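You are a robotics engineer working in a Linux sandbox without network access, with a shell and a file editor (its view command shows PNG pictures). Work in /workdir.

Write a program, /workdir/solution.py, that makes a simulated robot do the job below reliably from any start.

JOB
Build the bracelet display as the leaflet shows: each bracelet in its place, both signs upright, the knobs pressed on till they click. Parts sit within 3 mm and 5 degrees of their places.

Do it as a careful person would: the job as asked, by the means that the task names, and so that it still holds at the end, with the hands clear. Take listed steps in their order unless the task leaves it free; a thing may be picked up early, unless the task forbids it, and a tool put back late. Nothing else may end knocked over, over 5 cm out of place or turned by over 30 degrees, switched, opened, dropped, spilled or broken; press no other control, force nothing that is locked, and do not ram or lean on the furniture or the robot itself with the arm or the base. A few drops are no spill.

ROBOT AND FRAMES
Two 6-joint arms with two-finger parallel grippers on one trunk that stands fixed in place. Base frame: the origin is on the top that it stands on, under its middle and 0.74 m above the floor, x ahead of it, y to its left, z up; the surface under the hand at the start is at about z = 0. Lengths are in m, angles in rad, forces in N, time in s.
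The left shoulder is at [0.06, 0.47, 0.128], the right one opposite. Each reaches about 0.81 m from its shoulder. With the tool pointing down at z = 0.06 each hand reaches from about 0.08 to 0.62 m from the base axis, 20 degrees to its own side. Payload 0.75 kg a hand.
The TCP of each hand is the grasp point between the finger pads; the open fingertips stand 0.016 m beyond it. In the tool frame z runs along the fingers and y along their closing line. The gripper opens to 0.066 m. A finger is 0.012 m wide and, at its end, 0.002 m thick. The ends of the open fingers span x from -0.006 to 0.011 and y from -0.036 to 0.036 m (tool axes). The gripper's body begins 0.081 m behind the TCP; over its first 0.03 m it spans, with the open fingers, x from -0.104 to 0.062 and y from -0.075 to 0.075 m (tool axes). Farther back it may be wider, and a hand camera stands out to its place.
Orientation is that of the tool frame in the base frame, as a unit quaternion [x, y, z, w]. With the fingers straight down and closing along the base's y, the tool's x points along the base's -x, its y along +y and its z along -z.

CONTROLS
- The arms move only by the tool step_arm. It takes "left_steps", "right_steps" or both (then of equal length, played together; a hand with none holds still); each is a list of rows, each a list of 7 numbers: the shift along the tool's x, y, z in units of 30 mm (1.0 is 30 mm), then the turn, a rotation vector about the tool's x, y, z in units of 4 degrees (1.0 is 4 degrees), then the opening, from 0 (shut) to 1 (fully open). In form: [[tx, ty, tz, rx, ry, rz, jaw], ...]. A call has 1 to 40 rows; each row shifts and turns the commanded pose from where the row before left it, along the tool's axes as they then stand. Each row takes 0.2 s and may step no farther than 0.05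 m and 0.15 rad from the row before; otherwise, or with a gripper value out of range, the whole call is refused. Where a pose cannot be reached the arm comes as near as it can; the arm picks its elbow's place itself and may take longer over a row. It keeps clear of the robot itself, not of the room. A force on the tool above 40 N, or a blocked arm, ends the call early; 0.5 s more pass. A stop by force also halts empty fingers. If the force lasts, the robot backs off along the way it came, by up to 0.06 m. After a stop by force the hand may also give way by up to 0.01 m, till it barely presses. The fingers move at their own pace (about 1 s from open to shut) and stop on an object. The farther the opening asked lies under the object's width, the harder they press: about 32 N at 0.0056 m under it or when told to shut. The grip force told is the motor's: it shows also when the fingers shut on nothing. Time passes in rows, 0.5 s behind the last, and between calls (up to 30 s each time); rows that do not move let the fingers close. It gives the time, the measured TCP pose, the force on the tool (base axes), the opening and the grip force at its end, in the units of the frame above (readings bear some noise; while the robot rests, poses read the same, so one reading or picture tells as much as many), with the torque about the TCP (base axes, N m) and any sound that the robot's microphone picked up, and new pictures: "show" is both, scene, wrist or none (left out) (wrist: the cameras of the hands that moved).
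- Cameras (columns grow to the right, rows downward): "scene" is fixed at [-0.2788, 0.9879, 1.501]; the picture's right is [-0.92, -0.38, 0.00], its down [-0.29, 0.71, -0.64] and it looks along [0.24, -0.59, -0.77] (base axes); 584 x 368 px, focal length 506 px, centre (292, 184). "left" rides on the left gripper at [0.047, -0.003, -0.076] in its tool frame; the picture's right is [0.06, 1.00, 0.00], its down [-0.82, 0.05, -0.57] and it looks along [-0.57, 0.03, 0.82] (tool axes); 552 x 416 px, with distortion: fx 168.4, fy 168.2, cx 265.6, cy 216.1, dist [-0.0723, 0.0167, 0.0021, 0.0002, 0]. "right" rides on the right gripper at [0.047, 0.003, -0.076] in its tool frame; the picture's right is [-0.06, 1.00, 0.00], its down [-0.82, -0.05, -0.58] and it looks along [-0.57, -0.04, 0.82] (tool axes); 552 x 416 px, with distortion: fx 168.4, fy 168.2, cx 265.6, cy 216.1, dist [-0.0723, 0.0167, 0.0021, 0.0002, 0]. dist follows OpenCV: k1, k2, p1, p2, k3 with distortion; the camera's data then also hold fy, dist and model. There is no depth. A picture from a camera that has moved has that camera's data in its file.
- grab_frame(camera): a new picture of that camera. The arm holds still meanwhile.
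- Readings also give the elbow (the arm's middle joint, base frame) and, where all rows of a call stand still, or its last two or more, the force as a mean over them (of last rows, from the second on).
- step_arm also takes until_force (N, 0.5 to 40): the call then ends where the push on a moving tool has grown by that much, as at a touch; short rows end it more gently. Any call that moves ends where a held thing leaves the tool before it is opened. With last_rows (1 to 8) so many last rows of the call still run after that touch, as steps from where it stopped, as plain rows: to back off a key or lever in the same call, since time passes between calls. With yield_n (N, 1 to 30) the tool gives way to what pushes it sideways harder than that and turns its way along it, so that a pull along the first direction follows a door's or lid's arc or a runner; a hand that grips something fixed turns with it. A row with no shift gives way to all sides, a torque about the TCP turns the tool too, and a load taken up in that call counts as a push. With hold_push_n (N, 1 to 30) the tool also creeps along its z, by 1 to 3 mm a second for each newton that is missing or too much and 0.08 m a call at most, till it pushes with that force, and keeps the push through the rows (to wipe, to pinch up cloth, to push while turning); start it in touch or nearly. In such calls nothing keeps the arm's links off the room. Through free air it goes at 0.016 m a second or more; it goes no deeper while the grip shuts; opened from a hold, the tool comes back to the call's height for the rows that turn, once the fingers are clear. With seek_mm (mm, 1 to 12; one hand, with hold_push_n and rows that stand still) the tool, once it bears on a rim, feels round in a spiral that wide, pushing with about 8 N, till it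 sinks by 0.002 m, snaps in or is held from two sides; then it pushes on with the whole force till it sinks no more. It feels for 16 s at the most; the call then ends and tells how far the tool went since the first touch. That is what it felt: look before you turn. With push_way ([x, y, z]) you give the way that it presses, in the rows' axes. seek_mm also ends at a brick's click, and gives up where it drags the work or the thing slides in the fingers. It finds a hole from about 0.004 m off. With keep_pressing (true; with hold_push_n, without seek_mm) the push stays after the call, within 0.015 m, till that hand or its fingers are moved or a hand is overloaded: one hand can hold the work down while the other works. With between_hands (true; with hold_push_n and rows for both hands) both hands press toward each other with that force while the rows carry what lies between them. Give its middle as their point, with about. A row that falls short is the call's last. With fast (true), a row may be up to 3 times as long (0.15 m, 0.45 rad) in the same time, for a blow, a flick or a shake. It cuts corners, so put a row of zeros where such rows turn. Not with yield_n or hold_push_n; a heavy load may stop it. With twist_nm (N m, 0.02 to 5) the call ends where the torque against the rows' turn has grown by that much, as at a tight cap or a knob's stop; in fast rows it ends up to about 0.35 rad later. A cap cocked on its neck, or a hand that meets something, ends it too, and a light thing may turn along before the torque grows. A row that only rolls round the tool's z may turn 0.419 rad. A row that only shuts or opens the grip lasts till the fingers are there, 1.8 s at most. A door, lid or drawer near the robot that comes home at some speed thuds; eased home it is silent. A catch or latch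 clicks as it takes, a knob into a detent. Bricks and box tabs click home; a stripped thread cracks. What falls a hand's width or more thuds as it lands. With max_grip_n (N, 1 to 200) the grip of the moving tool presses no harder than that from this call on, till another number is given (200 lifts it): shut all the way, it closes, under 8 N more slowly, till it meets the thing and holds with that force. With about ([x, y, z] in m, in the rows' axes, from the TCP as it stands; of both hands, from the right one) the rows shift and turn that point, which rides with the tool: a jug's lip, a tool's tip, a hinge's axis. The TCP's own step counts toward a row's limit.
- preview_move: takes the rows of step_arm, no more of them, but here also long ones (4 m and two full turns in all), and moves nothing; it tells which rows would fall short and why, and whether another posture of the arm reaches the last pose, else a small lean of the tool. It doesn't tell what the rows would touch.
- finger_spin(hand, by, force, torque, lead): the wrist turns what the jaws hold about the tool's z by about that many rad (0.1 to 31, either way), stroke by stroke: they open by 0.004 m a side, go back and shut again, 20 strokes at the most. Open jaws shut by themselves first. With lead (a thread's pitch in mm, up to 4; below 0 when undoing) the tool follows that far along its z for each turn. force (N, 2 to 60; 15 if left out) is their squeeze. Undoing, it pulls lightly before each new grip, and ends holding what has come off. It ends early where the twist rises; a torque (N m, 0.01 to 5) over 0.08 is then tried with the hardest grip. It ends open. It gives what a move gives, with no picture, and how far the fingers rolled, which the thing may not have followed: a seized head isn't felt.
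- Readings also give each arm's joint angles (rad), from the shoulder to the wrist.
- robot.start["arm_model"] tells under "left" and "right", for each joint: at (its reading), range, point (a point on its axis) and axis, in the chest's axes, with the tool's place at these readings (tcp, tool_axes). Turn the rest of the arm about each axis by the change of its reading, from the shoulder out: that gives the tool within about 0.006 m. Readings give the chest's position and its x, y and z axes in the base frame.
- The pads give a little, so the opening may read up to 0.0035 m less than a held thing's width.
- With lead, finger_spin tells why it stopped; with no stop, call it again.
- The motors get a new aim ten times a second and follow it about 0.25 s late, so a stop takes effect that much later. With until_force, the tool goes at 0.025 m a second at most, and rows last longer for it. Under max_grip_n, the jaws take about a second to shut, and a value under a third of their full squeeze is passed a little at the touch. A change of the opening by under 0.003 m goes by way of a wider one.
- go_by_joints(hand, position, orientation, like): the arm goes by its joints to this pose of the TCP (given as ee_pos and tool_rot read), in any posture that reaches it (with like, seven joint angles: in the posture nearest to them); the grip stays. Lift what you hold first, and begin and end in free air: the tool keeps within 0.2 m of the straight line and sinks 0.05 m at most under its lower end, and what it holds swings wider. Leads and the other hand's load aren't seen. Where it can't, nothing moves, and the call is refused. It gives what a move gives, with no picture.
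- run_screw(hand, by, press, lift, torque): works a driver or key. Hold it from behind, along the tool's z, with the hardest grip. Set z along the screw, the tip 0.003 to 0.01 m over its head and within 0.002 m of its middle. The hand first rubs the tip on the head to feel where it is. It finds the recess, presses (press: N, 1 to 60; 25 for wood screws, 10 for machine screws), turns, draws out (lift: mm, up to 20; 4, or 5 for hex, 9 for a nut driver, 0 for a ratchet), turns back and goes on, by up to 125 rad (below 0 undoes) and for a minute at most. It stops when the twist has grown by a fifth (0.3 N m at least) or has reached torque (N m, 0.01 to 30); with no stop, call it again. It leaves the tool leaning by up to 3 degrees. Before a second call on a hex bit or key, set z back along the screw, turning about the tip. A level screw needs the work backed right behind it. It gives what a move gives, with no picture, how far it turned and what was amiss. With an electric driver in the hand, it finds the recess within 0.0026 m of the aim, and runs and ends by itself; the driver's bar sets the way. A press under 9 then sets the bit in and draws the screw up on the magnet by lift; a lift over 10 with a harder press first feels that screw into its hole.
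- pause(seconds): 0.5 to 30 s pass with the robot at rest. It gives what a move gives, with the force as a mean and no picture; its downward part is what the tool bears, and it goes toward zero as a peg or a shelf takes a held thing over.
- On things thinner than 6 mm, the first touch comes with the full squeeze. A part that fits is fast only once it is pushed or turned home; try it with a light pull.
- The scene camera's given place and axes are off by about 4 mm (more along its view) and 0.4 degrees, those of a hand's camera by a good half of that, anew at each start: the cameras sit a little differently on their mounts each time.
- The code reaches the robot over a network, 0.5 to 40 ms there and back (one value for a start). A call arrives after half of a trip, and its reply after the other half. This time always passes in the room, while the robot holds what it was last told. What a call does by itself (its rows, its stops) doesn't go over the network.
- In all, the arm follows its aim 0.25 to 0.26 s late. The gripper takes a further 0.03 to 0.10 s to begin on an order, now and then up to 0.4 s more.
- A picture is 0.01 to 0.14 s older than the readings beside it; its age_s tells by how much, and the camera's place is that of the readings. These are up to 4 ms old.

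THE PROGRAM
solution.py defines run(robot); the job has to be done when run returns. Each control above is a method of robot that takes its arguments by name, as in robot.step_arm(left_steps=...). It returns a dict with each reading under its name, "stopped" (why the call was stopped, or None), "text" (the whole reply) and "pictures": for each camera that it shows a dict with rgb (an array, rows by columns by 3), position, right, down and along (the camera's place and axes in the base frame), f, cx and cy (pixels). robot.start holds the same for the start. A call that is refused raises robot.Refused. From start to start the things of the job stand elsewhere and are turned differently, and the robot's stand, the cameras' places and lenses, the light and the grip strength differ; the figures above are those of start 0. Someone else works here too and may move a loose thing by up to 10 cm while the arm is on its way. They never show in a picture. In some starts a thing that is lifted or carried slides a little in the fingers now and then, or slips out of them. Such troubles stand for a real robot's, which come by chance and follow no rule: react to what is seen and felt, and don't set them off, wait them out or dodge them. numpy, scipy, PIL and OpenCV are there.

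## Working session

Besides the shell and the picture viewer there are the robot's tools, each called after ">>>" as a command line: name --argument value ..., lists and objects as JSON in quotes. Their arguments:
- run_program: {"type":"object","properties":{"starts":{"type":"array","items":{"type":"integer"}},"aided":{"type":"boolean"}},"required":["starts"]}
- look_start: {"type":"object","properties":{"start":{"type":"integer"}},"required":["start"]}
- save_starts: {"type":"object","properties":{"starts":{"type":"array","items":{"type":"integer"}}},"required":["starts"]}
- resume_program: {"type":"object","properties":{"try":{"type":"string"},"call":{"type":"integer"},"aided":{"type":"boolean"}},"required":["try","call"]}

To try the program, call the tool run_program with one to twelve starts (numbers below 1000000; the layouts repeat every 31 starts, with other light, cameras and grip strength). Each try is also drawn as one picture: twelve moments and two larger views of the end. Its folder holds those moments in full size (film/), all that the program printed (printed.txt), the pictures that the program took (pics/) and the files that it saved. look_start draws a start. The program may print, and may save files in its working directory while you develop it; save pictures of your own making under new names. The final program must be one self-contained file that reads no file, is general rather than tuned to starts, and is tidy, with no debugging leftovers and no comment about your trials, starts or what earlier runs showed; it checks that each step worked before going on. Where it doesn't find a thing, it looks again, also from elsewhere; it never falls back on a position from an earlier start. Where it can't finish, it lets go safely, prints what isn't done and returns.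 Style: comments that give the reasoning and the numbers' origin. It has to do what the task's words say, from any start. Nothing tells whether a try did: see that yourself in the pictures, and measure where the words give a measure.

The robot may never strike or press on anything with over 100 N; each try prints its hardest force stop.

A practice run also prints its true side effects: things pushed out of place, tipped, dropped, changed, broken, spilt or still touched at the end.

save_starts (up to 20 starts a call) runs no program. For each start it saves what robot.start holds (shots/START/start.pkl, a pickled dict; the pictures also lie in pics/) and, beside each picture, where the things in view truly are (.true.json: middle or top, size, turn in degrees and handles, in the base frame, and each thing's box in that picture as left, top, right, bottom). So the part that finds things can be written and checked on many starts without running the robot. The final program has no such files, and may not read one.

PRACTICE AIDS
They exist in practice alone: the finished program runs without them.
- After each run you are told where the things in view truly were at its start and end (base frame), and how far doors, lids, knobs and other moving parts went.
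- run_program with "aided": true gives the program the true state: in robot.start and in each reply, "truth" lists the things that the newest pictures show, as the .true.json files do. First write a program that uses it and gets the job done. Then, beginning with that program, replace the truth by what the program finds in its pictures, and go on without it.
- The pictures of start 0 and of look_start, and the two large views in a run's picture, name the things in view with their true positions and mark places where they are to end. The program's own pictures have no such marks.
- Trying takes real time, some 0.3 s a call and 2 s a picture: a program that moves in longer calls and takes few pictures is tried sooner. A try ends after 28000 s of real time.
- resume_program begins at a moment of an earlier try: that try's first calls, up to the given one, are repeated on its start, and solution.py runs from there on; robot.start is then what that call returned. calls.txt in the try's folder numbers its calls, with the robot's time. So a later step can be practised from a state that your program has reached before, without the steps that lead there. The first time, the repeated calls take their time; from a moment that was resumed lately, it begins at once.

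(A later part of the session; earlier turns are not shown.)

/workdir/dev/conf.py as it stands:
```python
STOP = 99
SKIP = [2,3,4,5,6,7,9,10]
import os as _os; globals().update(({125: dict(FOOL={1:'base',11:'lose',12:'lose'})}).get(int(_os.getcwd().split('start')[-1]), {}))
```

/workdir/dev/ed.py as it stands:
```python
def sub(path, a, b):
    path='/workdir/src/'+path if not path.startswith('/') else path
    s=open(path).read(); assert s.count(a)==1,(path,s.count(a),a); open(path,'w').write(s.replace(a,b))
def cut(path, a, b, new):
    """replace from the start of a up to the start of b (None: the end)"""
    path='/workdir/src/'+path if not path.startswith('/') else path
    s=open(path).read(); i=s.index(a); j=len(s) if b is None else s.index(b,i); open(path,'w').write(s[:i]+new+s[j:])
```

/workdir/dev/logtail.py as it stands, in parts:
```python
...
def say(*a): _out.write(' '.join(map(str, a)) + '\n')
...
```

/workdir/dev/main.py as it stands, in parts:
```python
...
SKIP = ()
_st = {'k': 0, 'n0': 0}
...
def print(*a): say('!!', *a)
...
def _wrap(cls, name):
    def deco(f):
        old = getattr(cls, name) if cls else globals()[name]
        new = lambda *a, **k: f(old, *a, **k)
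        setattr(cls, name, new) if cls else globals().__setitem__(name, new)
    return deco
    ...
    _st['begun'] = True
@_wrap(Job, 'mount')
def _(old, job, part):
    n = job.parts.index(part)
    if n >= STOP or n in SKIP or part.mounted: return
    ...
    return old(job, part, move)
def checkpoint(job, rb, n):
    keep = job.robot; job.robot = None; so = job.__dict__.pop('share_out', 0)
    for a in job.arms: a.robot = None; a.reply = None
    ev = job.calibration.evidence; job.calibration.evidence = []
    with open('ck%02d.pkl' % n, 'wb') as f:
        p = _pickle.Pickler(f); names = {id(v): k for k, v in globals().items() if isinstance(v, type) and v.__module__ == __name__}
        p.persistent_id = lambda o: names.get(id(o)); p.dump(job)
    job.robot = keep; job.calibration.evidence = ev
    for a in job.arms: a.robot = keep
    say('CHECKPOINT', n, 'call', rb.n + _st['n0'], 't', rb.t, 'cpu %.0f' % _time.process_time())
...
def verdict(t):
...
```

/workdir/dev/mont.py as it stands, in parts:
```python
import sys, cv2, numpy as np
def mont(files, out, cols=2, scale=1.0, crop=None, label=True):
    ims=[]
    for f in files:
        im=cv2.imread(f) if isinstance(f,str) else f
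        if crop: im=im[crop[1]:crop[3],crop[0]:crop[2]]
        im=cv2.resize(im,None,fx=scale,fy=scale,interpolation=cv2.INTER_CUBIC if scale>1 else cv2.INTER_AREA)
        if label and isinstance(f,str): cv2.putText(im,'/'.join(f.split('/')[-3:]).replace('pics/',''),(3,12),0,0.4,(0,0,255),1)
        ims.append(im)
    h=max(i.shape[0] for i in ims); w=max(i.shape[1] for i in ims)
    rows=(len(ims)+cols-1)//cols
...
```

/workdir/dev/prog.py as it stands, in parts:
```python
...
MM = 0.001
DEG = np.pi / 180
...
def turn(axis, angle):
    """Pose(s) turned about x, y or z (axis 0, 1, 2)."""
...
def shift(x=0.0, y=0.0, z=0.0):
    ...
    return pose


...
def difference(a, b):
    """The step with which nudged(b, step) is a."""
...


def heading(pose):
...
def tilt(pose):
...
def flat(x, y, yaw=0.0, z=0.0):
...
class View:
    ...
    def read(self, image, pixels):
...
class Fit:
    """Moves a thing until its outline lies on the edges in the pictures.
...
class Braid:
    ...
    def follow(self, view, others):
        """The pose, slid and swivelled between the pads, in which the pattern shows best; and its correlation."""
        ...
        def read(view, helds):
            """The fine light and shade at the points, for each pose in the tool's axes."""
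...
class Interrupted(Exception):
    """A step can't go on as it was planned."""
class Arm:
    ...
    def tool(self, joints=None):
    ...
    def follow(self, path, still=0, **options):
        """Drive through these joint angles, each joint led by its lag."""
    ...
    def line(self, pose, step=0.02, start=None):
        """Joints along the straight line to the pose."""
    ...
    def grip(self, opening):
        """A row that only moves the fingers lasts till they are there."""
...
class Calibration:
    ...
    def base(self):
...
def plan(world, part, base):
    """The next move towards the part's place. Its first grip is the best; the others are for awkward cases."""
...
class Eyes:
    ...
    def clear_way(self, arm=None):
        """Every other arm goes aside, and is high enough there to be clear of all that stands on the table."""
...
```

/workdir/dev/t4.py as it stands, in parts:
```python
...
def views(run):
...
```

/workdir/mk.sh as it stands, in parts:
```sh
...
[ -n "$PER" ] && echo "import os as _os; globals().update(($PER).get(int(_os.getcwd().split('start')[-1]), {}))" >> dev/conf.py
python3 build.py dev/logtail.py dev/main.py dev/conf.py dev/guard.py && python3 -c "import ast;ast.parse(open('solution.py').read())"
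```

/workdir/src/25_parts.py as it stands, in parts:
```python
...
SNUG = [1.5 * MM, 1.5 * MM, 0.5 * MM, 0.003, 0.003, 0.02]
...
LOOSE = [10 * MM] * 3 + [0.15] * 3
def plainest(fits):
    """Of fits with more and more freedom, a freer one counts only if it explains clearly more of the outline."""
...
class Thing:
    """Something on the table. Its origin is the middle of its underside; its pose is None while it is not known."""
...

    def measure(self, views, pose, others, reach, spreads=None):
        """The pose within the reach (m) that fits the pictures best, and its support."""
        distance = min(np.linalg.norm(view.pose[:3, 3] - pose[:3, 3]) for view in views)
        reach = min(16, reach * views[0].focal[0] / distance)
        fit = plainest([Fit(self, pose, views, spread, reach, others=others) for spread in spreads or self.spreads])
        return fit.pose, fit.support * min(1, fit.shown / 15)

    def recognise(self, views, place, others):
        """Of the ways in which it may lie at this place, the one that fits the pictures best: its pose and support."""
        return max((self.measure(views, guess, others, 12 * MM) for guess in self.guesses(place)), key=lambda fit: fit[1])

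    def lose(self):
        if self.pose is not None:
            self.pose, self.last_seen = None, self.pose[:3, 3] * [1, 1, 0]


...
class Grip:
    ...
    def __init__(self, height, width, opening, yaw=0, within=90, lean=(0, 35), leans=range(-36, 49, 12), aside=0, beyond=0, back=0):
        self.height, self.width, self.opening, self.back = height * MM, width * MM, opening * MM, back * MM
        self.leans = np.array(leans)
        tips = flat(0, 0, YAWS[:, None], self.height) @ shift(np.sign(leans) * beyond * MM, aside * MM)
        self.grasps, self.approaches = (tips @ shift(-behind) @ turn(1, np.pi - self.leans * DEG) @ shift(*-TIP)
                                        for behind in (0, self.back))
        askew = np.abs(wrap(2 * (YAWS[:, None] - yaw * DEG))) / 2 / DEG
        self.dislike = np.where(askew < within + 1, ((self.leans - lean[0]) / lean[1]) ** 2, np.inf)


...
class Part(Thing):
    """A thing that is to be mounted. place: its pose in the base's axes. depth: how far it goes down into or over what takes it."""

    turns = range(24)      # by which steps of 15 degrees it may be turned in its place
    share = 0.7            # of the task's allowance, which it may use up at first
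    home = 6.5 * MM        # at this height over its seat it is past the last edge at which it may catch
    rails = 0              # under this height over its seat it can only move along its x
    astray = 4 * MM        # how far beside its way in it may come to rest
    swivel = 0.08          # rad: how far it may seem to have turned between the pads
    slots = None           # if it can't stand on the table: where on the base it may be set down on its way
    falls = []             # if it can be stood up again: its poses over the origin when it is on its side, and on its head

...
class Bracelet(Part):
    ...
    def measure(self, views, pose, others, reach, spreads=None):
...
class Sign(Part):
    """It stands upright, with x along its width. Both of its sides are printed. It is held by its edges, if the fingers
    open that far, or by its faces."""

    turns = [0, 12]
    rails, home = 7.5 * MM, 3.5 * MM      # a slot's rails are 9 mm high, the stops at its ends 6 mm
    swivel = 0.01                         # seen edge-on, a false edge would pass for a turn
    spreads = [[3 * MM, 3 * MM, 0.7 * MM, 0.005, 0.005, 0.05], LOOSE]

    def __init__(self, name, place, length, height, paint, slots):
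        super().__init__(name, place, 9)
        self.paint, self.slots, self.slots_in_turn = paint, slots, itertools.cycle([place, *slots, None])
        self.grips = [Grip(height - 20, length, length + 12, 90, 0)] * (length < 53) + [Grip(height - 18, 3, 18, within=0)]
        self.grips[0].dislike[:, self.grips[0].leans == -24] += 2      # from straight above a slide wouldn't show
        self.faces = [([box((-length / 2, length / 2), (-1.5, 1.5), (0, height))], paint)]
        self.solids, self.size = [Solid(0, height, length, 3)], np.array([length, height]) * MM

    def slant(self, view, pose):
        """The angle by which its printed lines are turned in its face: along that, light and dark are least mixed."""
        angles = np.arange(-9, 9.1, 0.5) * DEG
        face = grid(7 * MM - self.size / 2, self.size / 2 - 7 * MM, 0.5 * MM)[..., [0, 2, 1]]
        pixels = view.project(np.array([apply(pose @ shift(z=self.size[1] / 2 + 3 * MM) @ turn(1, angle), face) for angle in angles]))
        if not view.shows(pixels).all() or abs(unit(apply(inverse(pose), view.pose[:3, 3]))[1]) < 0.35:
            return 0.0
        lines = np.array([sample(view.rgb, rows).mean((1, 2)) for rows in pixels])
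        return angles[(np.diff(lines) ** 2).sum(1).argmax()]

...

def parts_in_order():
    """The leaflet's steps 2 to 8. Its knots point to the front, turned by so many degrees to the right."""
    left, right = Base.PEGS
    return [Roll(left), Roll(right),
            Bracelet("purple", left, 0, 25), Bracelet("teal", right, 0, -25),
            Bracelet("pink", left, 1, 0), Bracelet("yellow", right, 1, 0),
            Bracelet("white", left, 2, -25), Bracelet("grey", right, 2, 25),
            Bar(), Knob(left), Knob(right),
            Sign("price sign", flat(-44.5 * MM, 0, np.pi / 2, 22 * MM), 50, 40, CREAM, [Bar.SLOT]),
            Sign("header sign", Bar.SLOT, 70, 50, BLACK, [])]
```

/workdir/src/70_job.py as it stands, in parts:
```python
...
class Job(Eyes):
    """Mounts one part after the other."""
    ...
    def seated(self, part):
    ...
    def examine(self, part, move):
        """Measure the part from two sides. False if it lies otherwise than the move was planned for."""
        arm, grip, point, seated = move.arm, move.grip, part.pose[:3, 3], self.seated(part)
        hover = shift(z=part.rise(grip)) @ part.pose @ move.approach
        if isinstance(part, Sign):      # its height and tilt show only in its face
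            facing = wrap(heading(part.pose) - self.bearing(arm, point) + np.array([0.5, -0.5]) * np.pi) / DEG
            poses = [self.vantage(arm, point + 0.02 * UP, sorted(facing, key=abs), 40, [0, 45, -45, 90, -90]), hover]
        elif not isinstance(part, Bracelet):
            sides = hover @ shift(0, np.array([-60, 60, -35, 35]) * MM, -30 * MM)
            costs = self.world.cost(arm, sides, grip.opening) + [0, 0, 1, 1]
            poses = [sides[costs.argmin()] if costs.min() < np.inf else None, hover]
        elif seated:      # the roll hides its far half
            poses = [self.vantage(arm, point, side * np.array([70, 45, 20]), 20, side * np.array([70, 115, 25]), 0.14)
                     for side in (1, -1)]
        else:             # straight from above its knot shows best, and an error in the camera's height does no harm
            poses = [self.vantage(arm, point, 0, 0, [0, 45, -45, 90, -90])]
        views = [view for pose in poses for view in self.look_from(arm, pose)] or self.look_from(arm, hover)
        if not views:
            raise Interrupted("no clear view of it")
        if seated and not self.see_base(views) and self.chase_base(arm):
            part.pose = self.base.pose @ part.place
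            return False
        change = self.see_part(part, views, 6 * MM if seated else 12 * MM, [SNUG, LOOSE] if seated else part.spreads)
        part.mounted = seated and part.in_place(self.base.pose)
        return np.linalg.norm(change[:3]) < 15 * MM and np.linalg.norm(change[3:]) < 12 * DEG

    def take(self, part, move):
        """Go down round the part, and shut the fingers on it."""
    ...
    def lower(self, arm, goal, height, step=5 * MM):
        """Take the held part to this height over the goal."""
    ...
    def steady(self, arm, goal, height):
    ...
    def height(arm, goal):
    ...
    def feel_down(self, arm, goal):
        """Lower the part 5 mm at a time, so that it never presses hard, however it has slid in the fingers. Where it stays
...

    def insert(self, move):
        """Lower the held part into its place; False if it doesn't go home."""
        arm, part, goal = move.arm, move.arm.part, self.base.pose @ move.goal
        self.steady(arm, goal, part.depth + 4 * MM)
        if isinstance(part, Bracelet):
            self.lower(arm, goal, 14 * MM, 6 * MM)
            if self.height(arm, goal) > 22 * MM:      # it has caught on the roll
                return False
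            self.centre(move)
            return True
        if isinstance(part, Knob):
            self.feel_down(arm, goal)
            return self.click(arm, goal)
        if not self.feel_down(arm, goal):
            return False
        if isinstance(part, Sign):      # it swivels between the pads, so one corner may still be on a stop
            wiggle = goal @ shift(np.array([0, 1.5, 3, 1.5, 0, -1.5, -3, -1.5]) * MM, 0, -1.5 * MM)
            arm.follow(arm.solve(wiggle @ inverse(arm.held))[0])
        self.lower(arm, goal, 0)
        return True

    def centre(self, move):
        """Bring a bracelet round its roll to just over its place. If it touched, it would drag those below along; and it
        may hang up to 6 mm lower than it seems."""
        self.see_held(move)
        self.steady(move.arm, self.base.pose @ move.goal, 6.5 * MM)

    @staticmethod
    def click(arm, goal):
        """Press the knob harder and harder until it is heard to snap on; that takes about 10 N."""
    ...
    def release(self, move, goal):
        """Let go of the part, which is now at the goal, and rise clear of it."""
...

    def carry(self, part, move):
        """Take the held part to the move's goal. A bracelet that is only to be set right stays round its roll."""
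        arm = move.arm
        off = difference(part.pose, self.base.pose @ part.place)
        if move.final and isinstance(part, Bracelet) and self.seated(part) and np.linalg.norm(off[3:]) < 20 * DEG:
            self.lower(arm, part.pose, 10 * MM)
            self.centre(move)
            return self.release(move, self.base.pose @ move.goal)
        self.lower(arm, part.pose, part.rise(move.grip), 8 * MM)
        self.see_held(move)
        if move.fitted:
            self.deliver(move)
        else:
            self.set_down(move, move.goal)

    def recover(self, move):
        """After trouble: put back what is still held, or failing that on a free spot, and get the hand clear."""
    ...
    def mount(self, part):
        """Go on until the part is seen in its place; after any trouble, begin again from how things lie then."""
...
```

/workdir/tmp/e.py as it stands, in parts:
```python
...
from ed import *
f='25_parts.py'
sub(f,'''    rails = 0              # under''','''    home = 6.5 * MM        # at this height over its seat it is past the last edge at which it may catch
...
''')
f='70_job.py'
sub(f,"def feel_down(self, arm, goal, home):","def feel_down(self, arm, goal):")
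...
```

```bash
cd /workdir; cat dev/t86.py; ls runs/035_start146/pics/*.png | tail -75 | xargs -n1 basename | tr '\n' ' '; cat runs/035_start146/pics/$(ls runs/035_start146/pics | tail -2 | head -1); tail -5 runs/035_start146/calls.txt | cut -c1-200; cat dev/off.py
```

```text
import sys,cv2,glob,numpy as np
run=sys.argv[1]; cols=int(sys.argv[2]); s=float(sys.argv[3]); ims=[]
for n in sys.argv[4:]:
    f=glob.glob('/workdir/runs/%s/pics/%03d_*.png'%(run,int(n)))[0]; im=cv2.resize(cv2.imread(f)[:330,90:470],None,fx=s,fy=s,interpolation=cv2.INTER_AREA if s<1 else cv2.INTER_CUBIC)
    cv2.putText(im,n,(3,16),0,.6,(0,0,255),2); ims.append(im)
while len(ims)%cols: ims.append(ims[0]*0)
cv2.imwrite('/workdir/tmp/a.png',np.vstack([np.hstack(ims[i:i+cols]) for i in range(0,len(ims),cols)]))
464_left.png 478_left.png 483_left.png 485_left.png 487_left.png 510_left.png 512_left.png 517_right.png 519_right.png 527_right.png 538_right.png 540_right.png 542_right.png 566_right.png 568_right.png 572_left.png 574_left.png 584_left.png 589_left.png 591_left.png 594_left.png 610_right.png 612_right.png 627_right.png 634_right.png 636_right.png 638_right.png 651_right.png 653_right.png 659_right.png 662_right.png 665_right.png 667_right.png 685_right.png 687_right.png 691_right.png 693_right.png 696_right.png 699_right.png 701_right.png 703_right.png 715_right.png 717_right.png 721_right.png 723_right.png 726_right.png 740_right.png 742_right.png 744_right.png 758_right.png 761_right.png 764_right.png 766_right.png 780_right.png 795_right.png 797_right.png 799_right.png 828_right.png 845_right.png 847_right.png 851_right.png 853_right.png 867_right.png 882_right.png 884_right.png 886_right.png 907_right.png 909_right.png 912_right.png 914_right.png 928_right.png 933_right.png 935_right.png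 937_right.png 969_right.png {"position": [0.3869, -0.0576, 0.2713], "right": [0.9989, -0.0136, -0.0449], "down": [0.0033, -0.9335, 0.3586], "along": [-0.0468, -0.3584, -0.9324], "f": 168.4, "cx": 265.6, "cy": 216.1, "fy": 168.2, "dist": [-0.0723, 0.0167, 0.0021, 0.0002, 0], "model": "radial", "age_s": 0.096}1300 1463.1 s step_arm
1301 1463.2 s grab_frame
1302 1467.3 s step_arm
1303 1467.4 s grab_frame
1304 1471.2 s step_arm
import sys,pickle,json,glob,time; sys.path.insert(0,'/workdir/dev'); sys.path.insert(0,'/workdir')
from prog import *
from mont import mont
np.set_printoptions(linewidth=200,suppress=True,precision=2)
class Fake:
    def __init__(s,start): s.start=start
def load(run):
    f=open(run+'/log.pkl','rb'); out=[]
    try:
        while True: out.append(pickle.load(f))
    except Exception: pass
    if isinstance(out[0],list): out=[e[:3] for e in out[0]]
    return out
def pic(p):
    return p if p['rgb'].ndim==3 else dict(p,rgb=cv2.imdecode(p['rgb'],1))
def draw(v,items,scale=2,crop=None):
    im=cv2.resize(v.rgb[...,::-1].copy(),None,fx=scale,fy=scale,interpolation=cv2.INTER_CUBIC); allp=[]
    for faces,pose in items:
        for pieces,paint in faces:
            P,px,n=v.outline(pieces,pose,v.hidden); allp.append(px)
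            for p in px: cv2.circle(im,tuple(np.rint(((p+.5)*scale-.5)*16).astype(int)),12,(0,255,0),-1,cv2.LINE_AA,4)
    if crop:
        allp=np.vstack(allp); c=(allp.min(0)+allp.max(0))/2 if len(allp) else np.array([276,150])
        im=cv2.getRectSubPix(im,(int(crop[0]*scale),int(crop[1]*scale)),tuple(map(float,c*scale)))
    return im
def replay(run):
    """views of an e2 run with calibration redone; cached"""
    import os
    log=load(run); rb=Fake(log[0][2]); arms={s:Arm(rb,s) for s in('right','left')}; C=Calibration(list(arms.values())); V=[]; truth={}
    for e in log:
        if e[0]=='note':
            if e[1]=='view': V[-1].tag=e[2]['tag']
            continue
        n,k,r=e; t=r.get('truth',[]) if isinstance(r,dict) else []; t=t['things'] if isinstance(t,dict) else t
        for x in t: truth[(x['name'],round(x['centre'][0],2),round(x['centre'][1],2))]=x
        if 'right_joint angles' in r:
            for A in arms.values(): A.take(r)
        for side,p in r['pictures'].items():
            if side!='scene':
                A=arms[side]; V.append(View(pic(p),A)); V[-1].tag='start'
    truth=list(truth.values()); b=[t for t in truth if t['name']=='display base'][0]
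    if os.path.exists(run+'/cal.pkl'): cal=pickle.load(open(run+'/cal.pkl','rb'))
    else:
        for v in V[:2]: C.see_fingers(v)
        for v in V:
            if v.tag=='base' or (v.tag=='survey' and not any(s[0] is v.arm and s[1] is not None for s in C.evidence)):
                v.update()
                if v.tag=='survey':
                    sc,pose=search([v],WALNUT,Base.stencils,np.arange(0,180,6)*DEG,(.15,-.3),(.55,.15),(),1)[0]
                    f=max([Fit(Base.faces,pose@turn(2,a),[v],[.03]*3+[.1]*3,16) for a in(0,np.pi)],key=lambda f:f.support)
                    if not C.places: C.places.append(np.r_[f.pose[:2,3],heading(f.pose)])
                else: f=Fit(Base.faces,C.base(),[v],[.02]*3+[.06]*3,16)
                if f.support>.6: C.see_base(v,f)
        cal=(C.places,{s:(a.offsets,a.mount) for s,a in arms.items()}); pickle.dump(cal,open(run+'/cal.pkl','wb'))
    for s,a in arms.items(): a.offsets,a.mount=cal[1][s]
    for v in V: v.update()
    return V,truth,flat(*cal[0][-1])
RUNS=['runs/010_start7']+sorted(r for r in glob.glob('runs/011_*') if not r.endswith('12'))
def tpose(t,z=None):
    return flat(t['centre'][0],t['centre'][1],t['yaw']*DEG,t['foot_top_z'][0] if z is None else z)
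def target(v,truth):
    ts=[t for t in truth if t['name']==v.tag]
    return min(ts,key=lambda t:np.linalg.norm(v.project(np.array(t['centre']))-[265,110]))
def crop(v,p,w,h,scale):
    c=v.project(np.array(p)); im=cv2.getRectSubPix(v.rgb[...,::-1].copy(),(w,h),tuple(map(float,c)))
    return cv2.resize(im,None,fx=scale,fy=scale,interpolation=cv2.INTER_CUBIC)
def mine(T,B):
    """truth -> my frame through the base; returns function(t,z)->pose"""
    b=[t for t in T if t['name']=='display base'][0]; M=B@inverse(flat(b['centre'][0],b['centre'][1],(b['yaw']+90)*DEG))
    return lambda t,z=None: M@tpose(t,z)
def rectify(v,pose,u,w,cell):
    """picture on the plane z=0 of pose; columns x in u, rows y in w (mm)"""
    g=grid((u[0]*MM,w[0]*MM),(u[1]*MM,w[1]*MM),cell*MM); px=v.project(apply(pose,g))
    im=sample(v.rgb[...,::-1].copy(),px,cv2.INTER_CUBIC); im[~v.shows(px)]=(255,0,255); return im
def ck(run,n=0):
    import prog
    u=pickle.Unpickler(open('%s/ck%02d.pkl'%(run,n),'rb')); u.persistent_load=lambda k:getattr(prog,{'_c':'Knob'}.get(k,k)); return u.load()
def allviews(run,job):
    """every hand picture of the run, with the job's calibration"""
    V=[]
    for e in load(run):
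        if e[0] in('note','refused'): continue
        r=e[2]
        if 'right_joint angles' in r and e[0]!='grab_frame':
            for a in job.arms: a.take(r)
        for a in job.arms:
            if a.side in r['pictures']: V.append(View(pic(r['pictures'][a.side]),a)); V[-1].truth=r.get('truth')
    return V
def cases(run):
    """{k: (note, views)} of a run with the wrapping harness"""
    log=load(run); rb=Fake(log[0][2]); arms={s:Arm(rb,s) for s in('right','left')}; raw=[]; out={}
    for e in log:
        if e[0]=='refused': continue
        if e[0]=='note':
            n=e[2]; A=arms[n['side']]; A.offsets,A.mount=n['offsets'],n['mount']; V=[]
            for p,j,o,t in raw[-n['n']:]:
                A.joints,A.opening=j,o; V.append(View(pic(p),A)); V[-1].truth=t['things'] if isinstance(t,dict) else t
            out[n['k']]=(n,V); continue
        r=e[2]
        if e[0]!='grab_frame': last=r
        for s,A in arms.items():
            if s in r['pictures']: A.take(last); raw.append((r['pictures'][s],A.joints,A.opening,r.get('truth')))
    return out
def things(note):
    T=[Base('base'),Leaflet('leaflet'),Holder('sign holder')]+parts_in_order()
    for t,(p,m) in zip(T,note['things']): t.pose,t.mounted=p,m
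    return T
def truerr(view,T,thing,pose):
    """truth - mine (mm), through the base"""
    b=[x for x in view.truth if x['name']=='display base']; ts=[x for x in view.truth if x['name']==thing.name]
    if not b or not ts: return np.full(3,np.nan)
    b=b[0]; M=T[0].pose@inverse(flat(b['centre'][0],b['centre'][1],(b['yaw']+90)*DEG))
    h=np.vstack(thing.hull()); c=apply(pose,(h.min(0)+h.max(0))/2)
    return min((apply(M,np.array(x['centre']))-c for x in ts),key=np.linalg.norm)*1e3
```

```bash
cd /workdir; python3 dev/t86.py 035_start146 4 1.0 651 653 685 687 715 717 758 761 845 847 907 909
```

```text
(no output)
```

View /workdir/tmp/a.png

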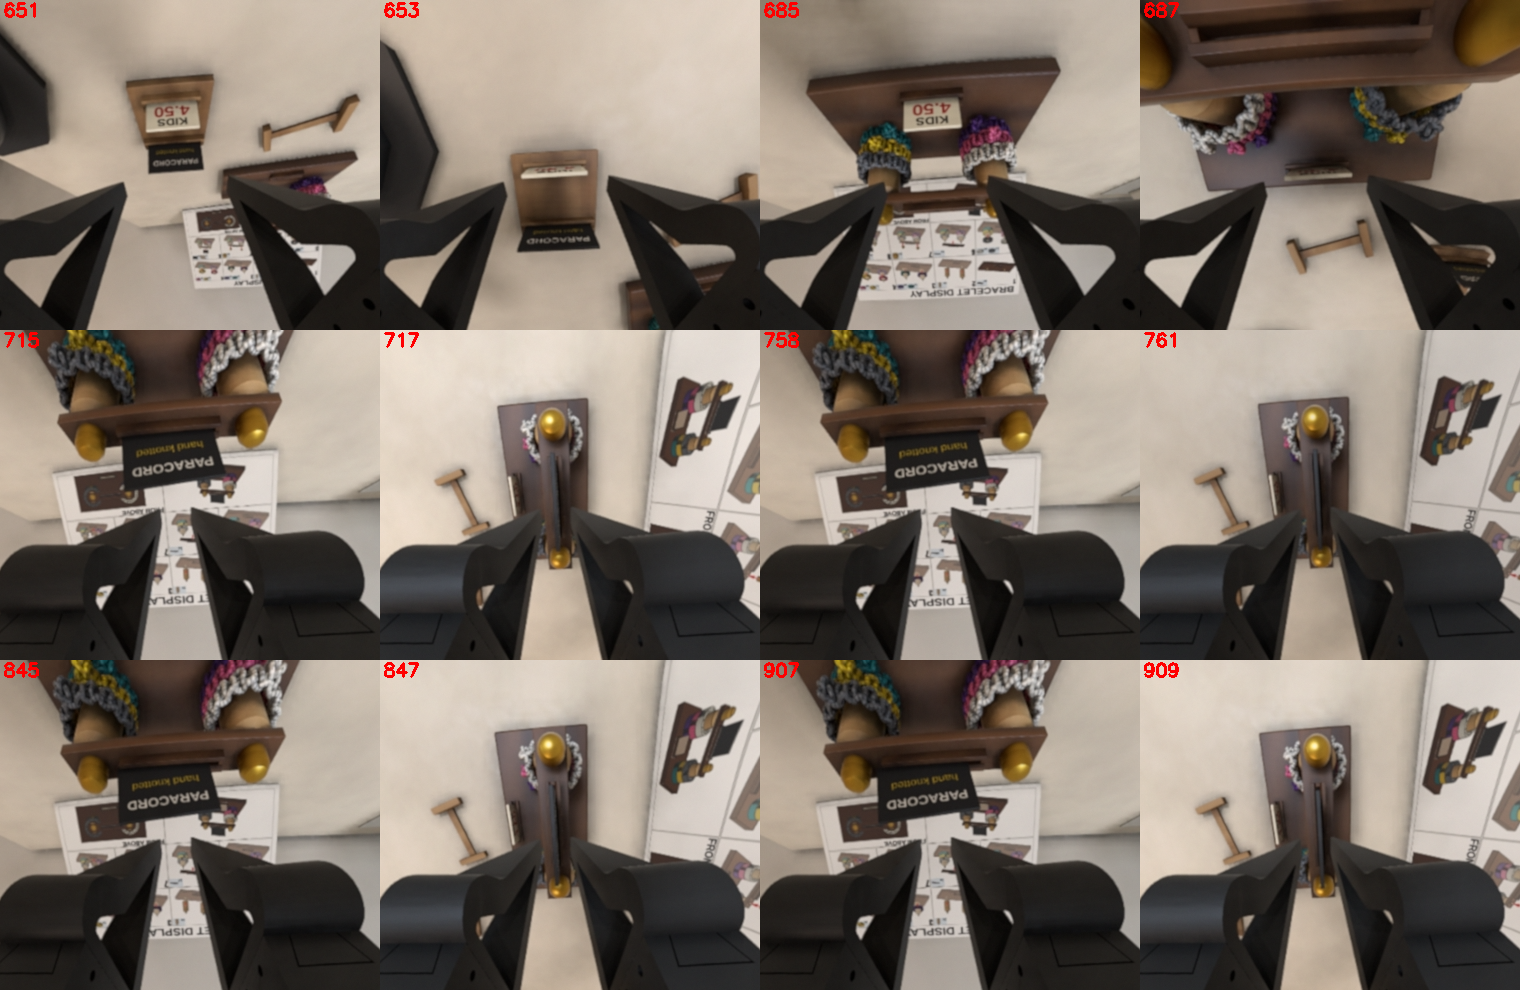

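```bash
cd /workdir; python3 - <<'E'
import cv2,numpy as np,glob
ims=[]
for n in (715,721,740,758,764,795,845,907,933):
    f=glob.glob('runs/035_start146/pics/%03d_*.png'%n)[0]; im=cv2.imread(f)[55:185,165:345]
    im=cv2.resize(im,None,fx=2.8,fy=2.8,interpolation=cv2.INTER_CUBIC); im=np.uint8(255*(im/255.)**.7); cv2.putText(im,str(n),(3,16),0,.6,(0,0,255),2); ims.append(im)
cv2.imwrite('tmp/a.png',np.vstack([np.hstack(ims[i:i+3]) for i in (0,3,6)]))
E
```

```text
(no output)
```

View /workdir/tmp/a.png

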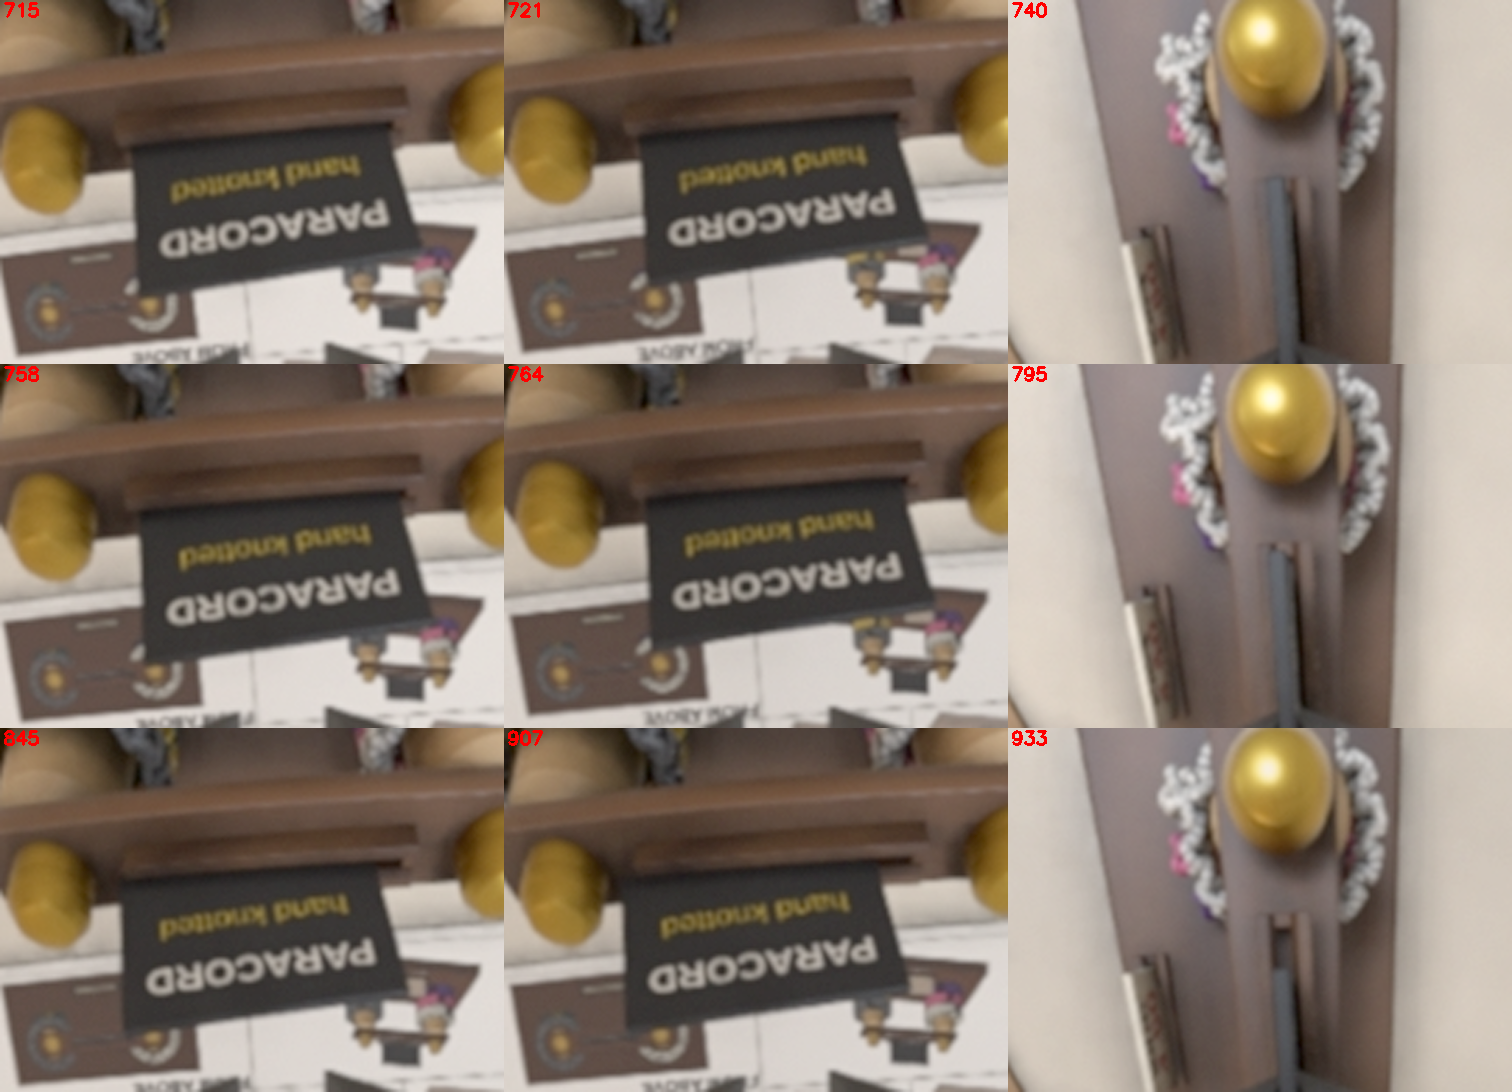

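```bash
cd /workdir; cp -r src src_v7; cat dev/ed.py; cat build.py; cat dev/judge.py; ls dev | tr '\n' ' '; ls runs | tail -30 | tr '\n' ' '; df -h /workdir | tail -1
```

```text
def sub(path, a, b):
    path='/workdir/src/'+path if not path.startswith('/') else path
    s=open(path).read(); assert s.count(a)==1,(path,s.count(a),a); open(path,'w').write(s.replace(a,b))
def cut(path, a, b, new):
    """replace from the start of a up to the start of b (None: the end)"""
    path='/workdir/src/'+path if not path.startswith('/') else path
    s=open(path).read(); i=s.index(a); j=len(s) if b is None else s.index(b,i); open(path,'w').write(s[:i]+new+s[j:])
import glob,sys
src=''.join(open(f).read() for f in sorted(glob.glob('/workdir/src/*.py')))
open('/workdir/dev/prog.py','w').write(src)
if len(sys.argv)>1:
    open('/workdir/solution.py','w').write(src+(''.join(open(f).read() for f in sys.argv[1:]) if sys.argv[1]!='final' else ''))
"""stdin lines: start | base x y yaw | rollL x y rollR x y | 6 rings x y yaw | bar x y | header x y z yaw | price x y z yaw   (mm, deg)"""
import sys,numpy as np
for l in sys.stdin:
    if not l.strip(): continue
    f=[np.array(p.split(),float) for p in l.split('|')]; b=f[1]; a=np.radians(b[2]+90); R=np.array([[np.cos(a),-np.sin(a)],[np.sin(a),np.cos(a)]])
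    P=lambda x,y:b[:2]+R@[x,y]; w=lambda d,m=360:(d+m/2)%m-m/2
    rolls=f[2].reshape(2,2); pegs=[P(14,62),P(14,-62)]; near=[min(rolls,key=lambda r:np.linalg.norm(r-p)) for p in pegs]
    out=[]; bad=False
    for k,(r,kn) in enumerate(zip(f[3].reshape(6,3),(25,-25,0,0,-25,25))):
        c=r[:2]-3*np.array([np.cos(np.radians(r[2])),np.sin(np.radians(r[2]))]); e=np.linalg.norm(c-(pegs[k%2]+near[k%2])/2); d=w(r[2]-(b[2]+270+kn))
        out.append('%.1f/%d'%(e,d)); bad|=e>3 or abs(d)>5
    rest=[(np.linalg.norm(n-p),0) for n,p in zip(near,pegs)]+[(np.linalg.norm(f[4]-P(14,0)),0)]+[(np.linalg.norm(s[:3]-[*p,z]),w(s[3]-b[2],180)) for s,p,z in((f[5],P(14,0),135),(f[6],P(-44.5,0),42))]
    bad|=any(e>3 or abs(d)>5 for e,d in rest)
    print(int(f[0][0]),'FAIL' if bad else 'ok  ','rings',*out,'| rolls,bar,head,price',*['%.1f/%d'%x for x in rest])
__pycache__ an1.py an2.py an3.py an4.py an5.py an6.py an7.py an8.py conf.py devlib.py e1.py e2.py e3.py e4.py e5.py ed.py guard.py judge.py lay.py logtail.py main.py mont.py off.py ov.py prog.py prog_v2.py r0.py r1.py replay.py shape.py shape2.py smoke.py sum.sh t1.py t10.py t11.py t12.py t13.py t14.py t15.py t16.py t17.py t18.py t19.py t19b.py t2.py t20.py t21.py t22.py t23.py t24.py t25.py t26.py t27.py t28.py t29.py t3.py t30.py t31.py t32.py t33.py t34.py t35.py t36.py t37.py t38.py t39.py t4.py t40.py t41.py t42.py t43.py t44.py t45.py t46.py t47.py t48.py t49.py t5.py t50.py t51.py t52.py t53.py t54.py t55.py t56.py t57.py t58.py t59.py t6.py t60.py t61.py t62.py t63.py t64.py t65.py t66.py t67.py t68.py t69.py t7.py t70.py t71.py t72.py t73.py t74.py t75.py t76.py t77.py t78.py t79.py t8.py t80.py t81.py t82.py t83.py t84.py t85.py t86.py t9.py tmp1.py vis0.py 031_start26 031_start28 031_start29 031_start30 031_start33 031_start35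 031_start39 031_start45 031_start47 032_start23 033_start20 033_start33 033_start35 033_start39 033_start47 033_start54 033_start61 034_start125 035_start124 035_start127 035_start130 035_start133 035_start134 035_start136 035_start137 035_start139 035_start141 035_start146 035_start151 035_start156 /dev/vda        252G  5.0G   77G   7% /
```

```bash
cd /workdir; python3 - <<'E'
import sys; sys.path.insert(0,'dev')
from ed import *
sub('25_parts.py','''        fit = plainest([Fit(self, pose, views, spread, reach, others=others) for spread in spreads or self.spreads])
''','''        axes = flat(*pose[:2, 3], heading(pose), pose[2, 3])
        fit = plainest([Fit(self, pose, views, spread, reach, axes, others) for spread in spreads or self.spreads])
''')
sub('25_parts.py','''    turns = range(24)      # by which''','''    seated_spreads = [SNUG, LOOSE]
    turns = range(24)      # by which''')
sub('25_parts.py','''    spreads = [[3 * MM, 3 * MM, 0.7 * MM, 0.005, 0.005, 0.05], LOOSE]
''','''    spreads = [[3 * MM, 3 * MM, 0.7 * MM, 0.005, 0.005, 0.05], LOOSE]
    # In its slot it may be shifted along, and lean on a rail. Its slant is left to its print.
    seated_spreads = [[4 * MM, 0.7 * MM, 0.7 * MM, lean, 0.003, 0.01] for lean in (0.003, 0.1)]
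''')
sub('25_parts.py','''[1]) < 0.35:
            return 0.0''','''[1]) < 0.3:
            return 0.0''')
cut('25_parts.py','''    def measure(self, views, pose, others, reach, spreads=None):
        """With one corner''','''

def parts_in_order''','''    def measure(self, views, pose, others, reach, spreads=None):
        """Either it is level, or one corner is on a stop of its slot. Then it slants by 5 degrees or more, which its outline may
        not show against a dark ground, and it is off by 1 to 12 mm towards that corner."""
        slant, half = self.slant(views[0], pose) - np.arcsin(pose[2, 0]), self.size[0] / 2
        level = flat(*pose[:2, 3], heading(pose), pose[2, 3] - abs(pose[2, 0]) * half)
        if abs(slant) < 2.2 * DEG:
            return super().measure(views, level, others, reach, spreads)
        side, slant = np.sign(slant), max(abs(slant), 3 * MM / half)
        ways = [level @ shift(-side * off * MM, 0, slant * half) @ turn(1, side * slant) for off in (0, 4, 8)]
        return max((Thing.measure(self, views, way, others, reach, spreads) for way in ways), key=lambda fit: fit[1])

    def in_place(self, base):
        """Upright in its slot, it is between the stops, which leave it 1 mm of play."""
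        return tilt(self.pose) < 3.5 * DEG
''')
sub('25_parts.py','''        self.leans = np.array(leans)
''','''        self.leans, self.pinch = np.array(leans), width < 5      # what is that thin swivels between the pads
''')
sub('70_job.py','''        if not views:
            raise Interrupted("no clear view of it")''','''        if len(views) < (2 if seated and isinstance(part, Sign) else 1):
            raise Interrupted("no clear view of it")''')
sub('70_job.py','''[SNUG, LOOSE] if seated else part.spreads)''','''part.seated_spreads if seated else part.spreads)''')
cut('70_job.py','''    def insert(self, move):''','''    def centre(self''','''    def insert(self, move):
        """Lower the held part into its place; False if it doesn't go home."""
        slid = move.final and move.grip.pinch
        arm, part, goal = move.arm, move.arm.part, self.base.pose @ move.goal @ shift(-2.5 * MM * slid)
        self.steady(arm, goal, part.depth + 4 * MM)
        if isinstance(part, Bracelet):
            self.lower(arm, goal, 14 * MM, 6 * MM)
            if self.height(arm, goal) > 22 * MM:      # it has caught on the roll
                return False
            self.centre(move)
            return True
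        if isinstance(part, Knob):
            self.feel_down(arm, goal)
            return self.click(arm, goal)
        if not self.feel_down(arm, goal):
            return False
        if slid:
            self.slide(arm, goal[:3, 0])
        else:
            self.lower(arm, goal, 0)
        return True

    @staticmethod
    def slide(arm, way):
        """A pinched sign swivels where a corner meets a stop of its slot, so that can't be felt. It is therefore aimed 2.5 mm over
        one stop, where the swivel takes its foot 3 mm farther, and then slid up against the other. Let go there, it drops in."""
        arm.follow(arm.line(shift(*7 * MM * way[:2]) @ arm.tool(), 2 * MM), still=1)

''')
cut('70_job.py','''    def carry(self, part, move):''','''        self.lower(arm, part.pose, part.rise''','''    def carry(self, part, move):
        """Take the held part to the move's goal. If it is only to be set right, a bracelet stays round its roll, and a sign
        that slants stays in its slot."""
        arm, nearly = move.arm, move.final and self.seated(part)
        off = difference(part.pose, self.base.pose @ part.place)
        if nearly and isinstance(part, Bracelet) and np.linalg.norm(off[3:]) < 20 * DEG:
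            self.lower(arm, part.pose, 10 * MM)
            self.centre(move)
            return self.release(move, self.base.pose @ move.goal)
        if nearly and move.grip.pinch and abs(part.pose[2, 0]) > 3 * DEG:
            self.slide(arm, -np.sign(part.pose[2, 0]) * part.pose[:3, 0])
            return self.release(move, self.base.pose @ move.goal)
''')
s=open('dev/main.py').read()
s=s.replace('''def checkpoint(job, rb, n):''','''ERR = {}
@_wrap(Job, 'insert')
def _(old, job, move):
    e = _st.pop('err', 0); g = move.goal; move.goal = g @ shift(e * MM)
    try: return old(job, move)
    finally: move.goal = g
@_wrap(Sign, 'slant')
def _(old, *a):
    s = old(*a); _st['slant'] = s
    if a[2][2, 3] > .015: say(' slant %.1f of %.1f' % (s / DEG, -np.arcsin(a[2][2, 0]) / DEG))
    return s
@_wrap(Job, 'mount')
def _(old, job, part):
    old(job, part); n = job.parts.index(part)
    for e in ERR.get(n, []) if part.mounted else []:
        say('!! ERR', e); part.mounted = False; move = plan(job.world, part, job.base.pose)
        try:
            job.clear_way(move.arm); move.arm.grip(move.grip.opening); job.take(part, move); _st['err'] = e; job.carry(part, move)
            part.times_fitted = 1; job.examine(part, move)
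        except Interrupted as t: print(t); job.recover(move)
        if not part.mounted: job.__class__.mount.plain(job, part)
    if n > 10 and n not in SKIP: say('!! RESULT', verdict(_st['rb'].truth).split(' pric')[-1])
Job.mount.plain = _plain_mount
def checkpoint(job, rb, n):''')
s=s.replace('''@_wrap(Job, 'mount')
def _(old, job, part):
    n = job''','''_plain_mount = Job.mount
@_wrap(Job, 'mount')
def _(old, job, part):
    n = job''')
open('dev/main.py','w').write(s)
E
SKIP='[2,3,4,5,6,7]' PER="{146: dict(ERR={12:[4,-4]})}" ./mk.sh; cat dev/conf.py; cat dev/logtail.py | head -40
```

```text
STOP = 99
SKIP = [2,3,4,5,6,7]
import os as _os; globals().update(({146: dict(ERR={12:[4,-4]})}).get(int(_os.getcwd().split('start')[-1]), {}))


import pickle as _pickle, time as _time
class Logged:
    """dev only: records every call (without pixels; they are in pics/)"""
    def __init__(s, robot):
        s.r = robot; s.start = robot.start; s.Refused = robot.Refused; s.f = open('log.pkl', 'wb'); s.n = 0; s.truth = []; s.put('start', {}, robot.start)
    def put(s, n, k, r):
        s.t = r.get('t') or getattr(s, 't', 0); t = r.get('truth'); s.truth = (t['things'] if isinstance(t, dict) else t) if t else s.truth
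        r = dict(r); r['pictures'] = {c: dict(p, rgb=cv2.imencode('.png', p['rgb'])[1]) for c, p in r.get('pictures', {}).items()}
        _pickle.dump((n, k, r), s.f); s.f.flush()
    def note(s, name, **k): _pickle.dump(('note', name, k), s.f)
    def __getattr__(s, n):
        def f(**k):
            try: r = getattr(s.r, n)(**k)
            except s.Refused as e:
                _pickle.dump(('refused', k, str(e)), s.f); raise
            s.n += 1; s.put(n, k, r); return r
        return f
_out = open('out.txt', 'w', buffering=1)
def say(*a): _out.write(' '.join(map(str, a)) + '\n')
np.set_printoptions(linewidth=200, suppress=True, precision=1)
```

>>> run_program --starts '[146]' --aided true

```text
start 146: the program ran to its end; ended at 490 s after 402 calls; force stops 0; side effects: none; picture: runs/036_start146/film.png
truly, at the start (base frame, m): display base middle [0.372, -0.08, 0.022], turned -89.0 degrees; display roll middle [0.333, 0.212, 0.049], turned -69.0 degrees; display roll middle [0.239, -0.403, 0.049], turned -21.0 degrees; purple bracelet middle [0.398, -0.439, 0.009], turned 147.0 degrees; teal bracelet middle [0.087, -0.092, 0.009], turned -173.0 degrees; pink bracelet middle [0.446, -0.325, 0.009], turned 156.0 degrees; yellow bracelet middle [0.519, 0.179, 0.009], turned 63.0 degrees; white bracelet middle [0.224, 0.116, 0.009], turned -39.0 degrees; grey bracelet middle [0.336, -0.274, 0.009], turned 8.0 degrees; top bar middle [0.257, -0.047, 0.015], turned -75.0 degrees; header sign middle [0.203, -0.266, 0.035], turned -99.0 degrees; price sign middle [0.144, -0.257, 0.03], turned -99.0 degrees; brass knob middle [0.484, -0.014, 0.011], turned -40.0 degrees; brass knob middle [0.231, 0.24, 0.011], turned -109.0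 degrees; bar rest middle [0.23, -0.092, 0.006], turned -76.0 degrees; sign holder middle [0.174, -0.262, 0.01], turned -99.0 degrees
truly, at the end (base frame, m): display base middle [0.372, -0.08, 0.022], turned -89.0 degrees; display roll middle [0.384, -0.018, 0.071], turned -59.0 degrees; display roll middle [0.386, -0.142, 0.071], turned 51.0 degrees; purple bracelet middle [0.398, -0.439, 0.009], turned 147.0 degrees; teal bracelet middle [0.087, -0.092, 0.009], turned -173.0 degrees; pink bracelet middle [0.446, -0.325, 0.009], turned 156.0 degrees; yellow bracelet middle [0.519, 0.179, 0.009], turned 63.0 degrees; white bracelet middle [0.224, 0.116, 0.009], turned -39.0 degrees; grey bracelet middle [0.336, -0.274, 0.009], turned 8.0 degrees; top bar middle [0.385, -0.079, 0.11], turned -89.0 degrees; header sign middle [0.385, -0.08, 0.135], turned 91.0 degrees; price sign middle [0.327, -0.081, 0.042], turned 91.0 degrees; brass knob middle [0.386, -0.142, 0.121], turned -43.0 degrees; brass knob middle [0.384, -0.018, 0.121], turned -3.0 degrees; cover plate middle [0.26, 0.397, 0.013], turned -90.0 degrees; peg board middle [0.4, 0.4, 0.013], turned -90.0 degrees
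```

```bash
cd /workdir; sed -n '/CHECKPOINT 11/,$p' runs/036_start146/out.txt | cut -c1-150
```

```text
CHECKPOINT 11 call 238 t 293.9 cpu 14
price c238 r g0 y90 l-12 $0.1 
 look#39 0.92 [0.2 0.2 -0.8][0.0 0.0 -0.2] T[-1.7 1.0 -1.8]y0
 last#40 0.85 [-0.1 -0.1 -0.2][-0.0 -0.0 0.1]
 held#41 0.92 w48.6 [-0.3 -0.0 -0.1][0.0 -1.2 0.1]
 held#42 0.91  [0.3 -0.0 1.0][0.1 0.8 -0.1]
 held#43 0.80  [-0.2 0.1 0.6][-0.1 0.2 0.1] T[-1.3 0.8 0.6]y-0t1
 base#44 0.77 [0.3 -0.3 -0.2]
 feel 7 2
 release [0.6 -0.5 -0.6]
 base#45 0.94/0.81 [0.5 0.2 0.4]
 slant 0.0 of 0.3
 look#46 0.99 [0.6 -0.1 -0.4][-0.0 0.0 -0.0] T[-0.8 -0.0 0.9]y0
!! RESULT  0.6/0/0/0 head 261.8/-100/-10/0
CHECKPOINT 12 call 270 t 337.6 cpu 14
header c270 r g0 y180 l-12 $0.2 
 look#47 0.98 [0.4 -0.5 -1.7][0.0 0.0 0.3] T[0.1 -0.3 1.1]y-0
 last#48 0.97 [-0.4 0.3 -0.2][-0.0 -0.0 -0.1]
 held#49 0.99 w1.7 [0.4 0.4 0.1][-0.6 0.6 0.3]
 held#50 0.85  [0.0 0.5 0.1][-0.6 -0.0 -0.4]
 held#51 0.81  [-0.1 1.0 1.2][-1.0 0.1 -0.3] T[-1.8 -0.2 2.2]y0t2
 base#52 0.82 [-0.4 0.2 -0.4]
 feel 9 7 3
 release [2.5 3.3 1.8]
 base#53 0.75/0.69 [-0.3 0.2 0.3]
 slant 0.5 of 0.1
 look#54 0.91 [0.4 1.9 -0.0][-0.0 0.0 0.2] T[-1.6 0.8 0.8]y-0
!! ERR 4
header c309 r g0 y180 l-12 $0.4 
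 base#55 0.75 [0.2 -0.3 -0.2]
 held#56 0.77 w1.8 [-0.1 0.3 0.0][-0.4 -0.0 0.0] T[-1.5 0.8 0.9]y-0
 held#57 0.85  [-0.1 0.5 0.6][-0.6 0.0 -0.4] T[-1.7 1.2 1.7]y-0
 held#58 0.81  [0.1 -0.3 -0.1][0.3 -0.1 -0.0] T[-1.3 1.1 1.8]y-0t1
 base#59 0.76 [-0.2 -0.3 -0.6]
 feel 9 5 5 o2
 release [1.4 3.7 1.2]
 base#60 0.78/0.65 [0.1 0.5 0.1]
 slant 0.5 of 0.2
 look#61 0.92 [1.0 2.9 0.1][-0.0 0.0 0.4] T[-1.1 0.8 0.5]y-0
!! ERR -4
header c339 r g0 y180 l-12 $0.4 
 base#62 0.72 [0.1 0.1 -0.5]
 held#63 0.83 w1.6 [0.1 0.3 0.0][-0.4 0.2 -0.0] T[-1.2 0.8 0.6]y-0
 held#64 0.84  [0.0 0.2 0.1][-0.2 -0.1 -0.2] T[-2.0 0.7 0.7]y-0
 held#65 0.83  [-0.0 -0.2 -0.1][0.3 -0.0 -0.1] T[-1.6 0.5 0.6]y0t1
 base#66 0.77 [-0.0 -0.3 -0.6]
 feel 8 5 3
 release [0.3 1.2 3.8]
 base#67 0.74/0.70 [-0.3 0.2 0.7]
 slant 5.0 of 0.1
 look#68 0.90 [-0.1 -0.4 0.1][0.0 -0.1 0.0] T[-1.7 0.5 1.1]y0t5
 look#69 0.90 [-0.1 3.6 0.1][0.0 -0.1 -0.0] T[-1.7 0.5 1.1]y0t5
 look#70 0.73 [-0.2 1.2 -0.0][-0.0 -0.0 -0.0] T[-1.7 6.8 1.3]y0t5
header c376 r g0 y180 l-12 $0.5 
 base#71 0.76/0.67 [0.3 -0.1 -0.1]
 slant 0.0 of 5.1
 look#72 0.80 [0.4 -0.4 0.1][0.0 -0.1 -0.0] T[-1.2 0.0 0.2]y0t5
 look#73 0.80 [0.4 3.5 0.1][0.0 -0.1 -0.0] T[-1.2 0.1 0.2]y0t5
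 look#74 0.60 [0.2 0.4 -0.0][-0.0 -0.0 -0.1] T[-1.1 7.3 0.4]y0t5
 base#75 0.72 [0.0 -0.1 -0.3]
 held#76 0.79 w2.0 [-1.1 0.4 -0.1][-0.6 0.1 -0.2] T[-1.8 0.6 0.2]y-0t5
 release [1.4 3.1 3.1]
 base#77 0.73/0.67 [-0.1 0.4 -0.1]
 slant 0.0 of 0.3
 look#78 0.86 [0.6 0.4 0.0][0.0 0.0 -0.0] T[-1.7 0.7 0.3]y-0
!! RESULT  0.6/0/0/0 head 1.0/0/0/0
!! Not done: purple bracelet, teal bracelet, pink bracelet, yellow bracelet, white bracelet, grey bracelet
END t 489.5 cpu 18
VERDICT disp 0.9/0/-0/0 disp 1.1/0/0/0 purp 423.2/-22/-59/0 teal 301.3/-22/31/0 pink 315.0/-40/-25/0 yell 343.8/-40/-118/0 whit 212.3/-58/165/0 grey 1
```

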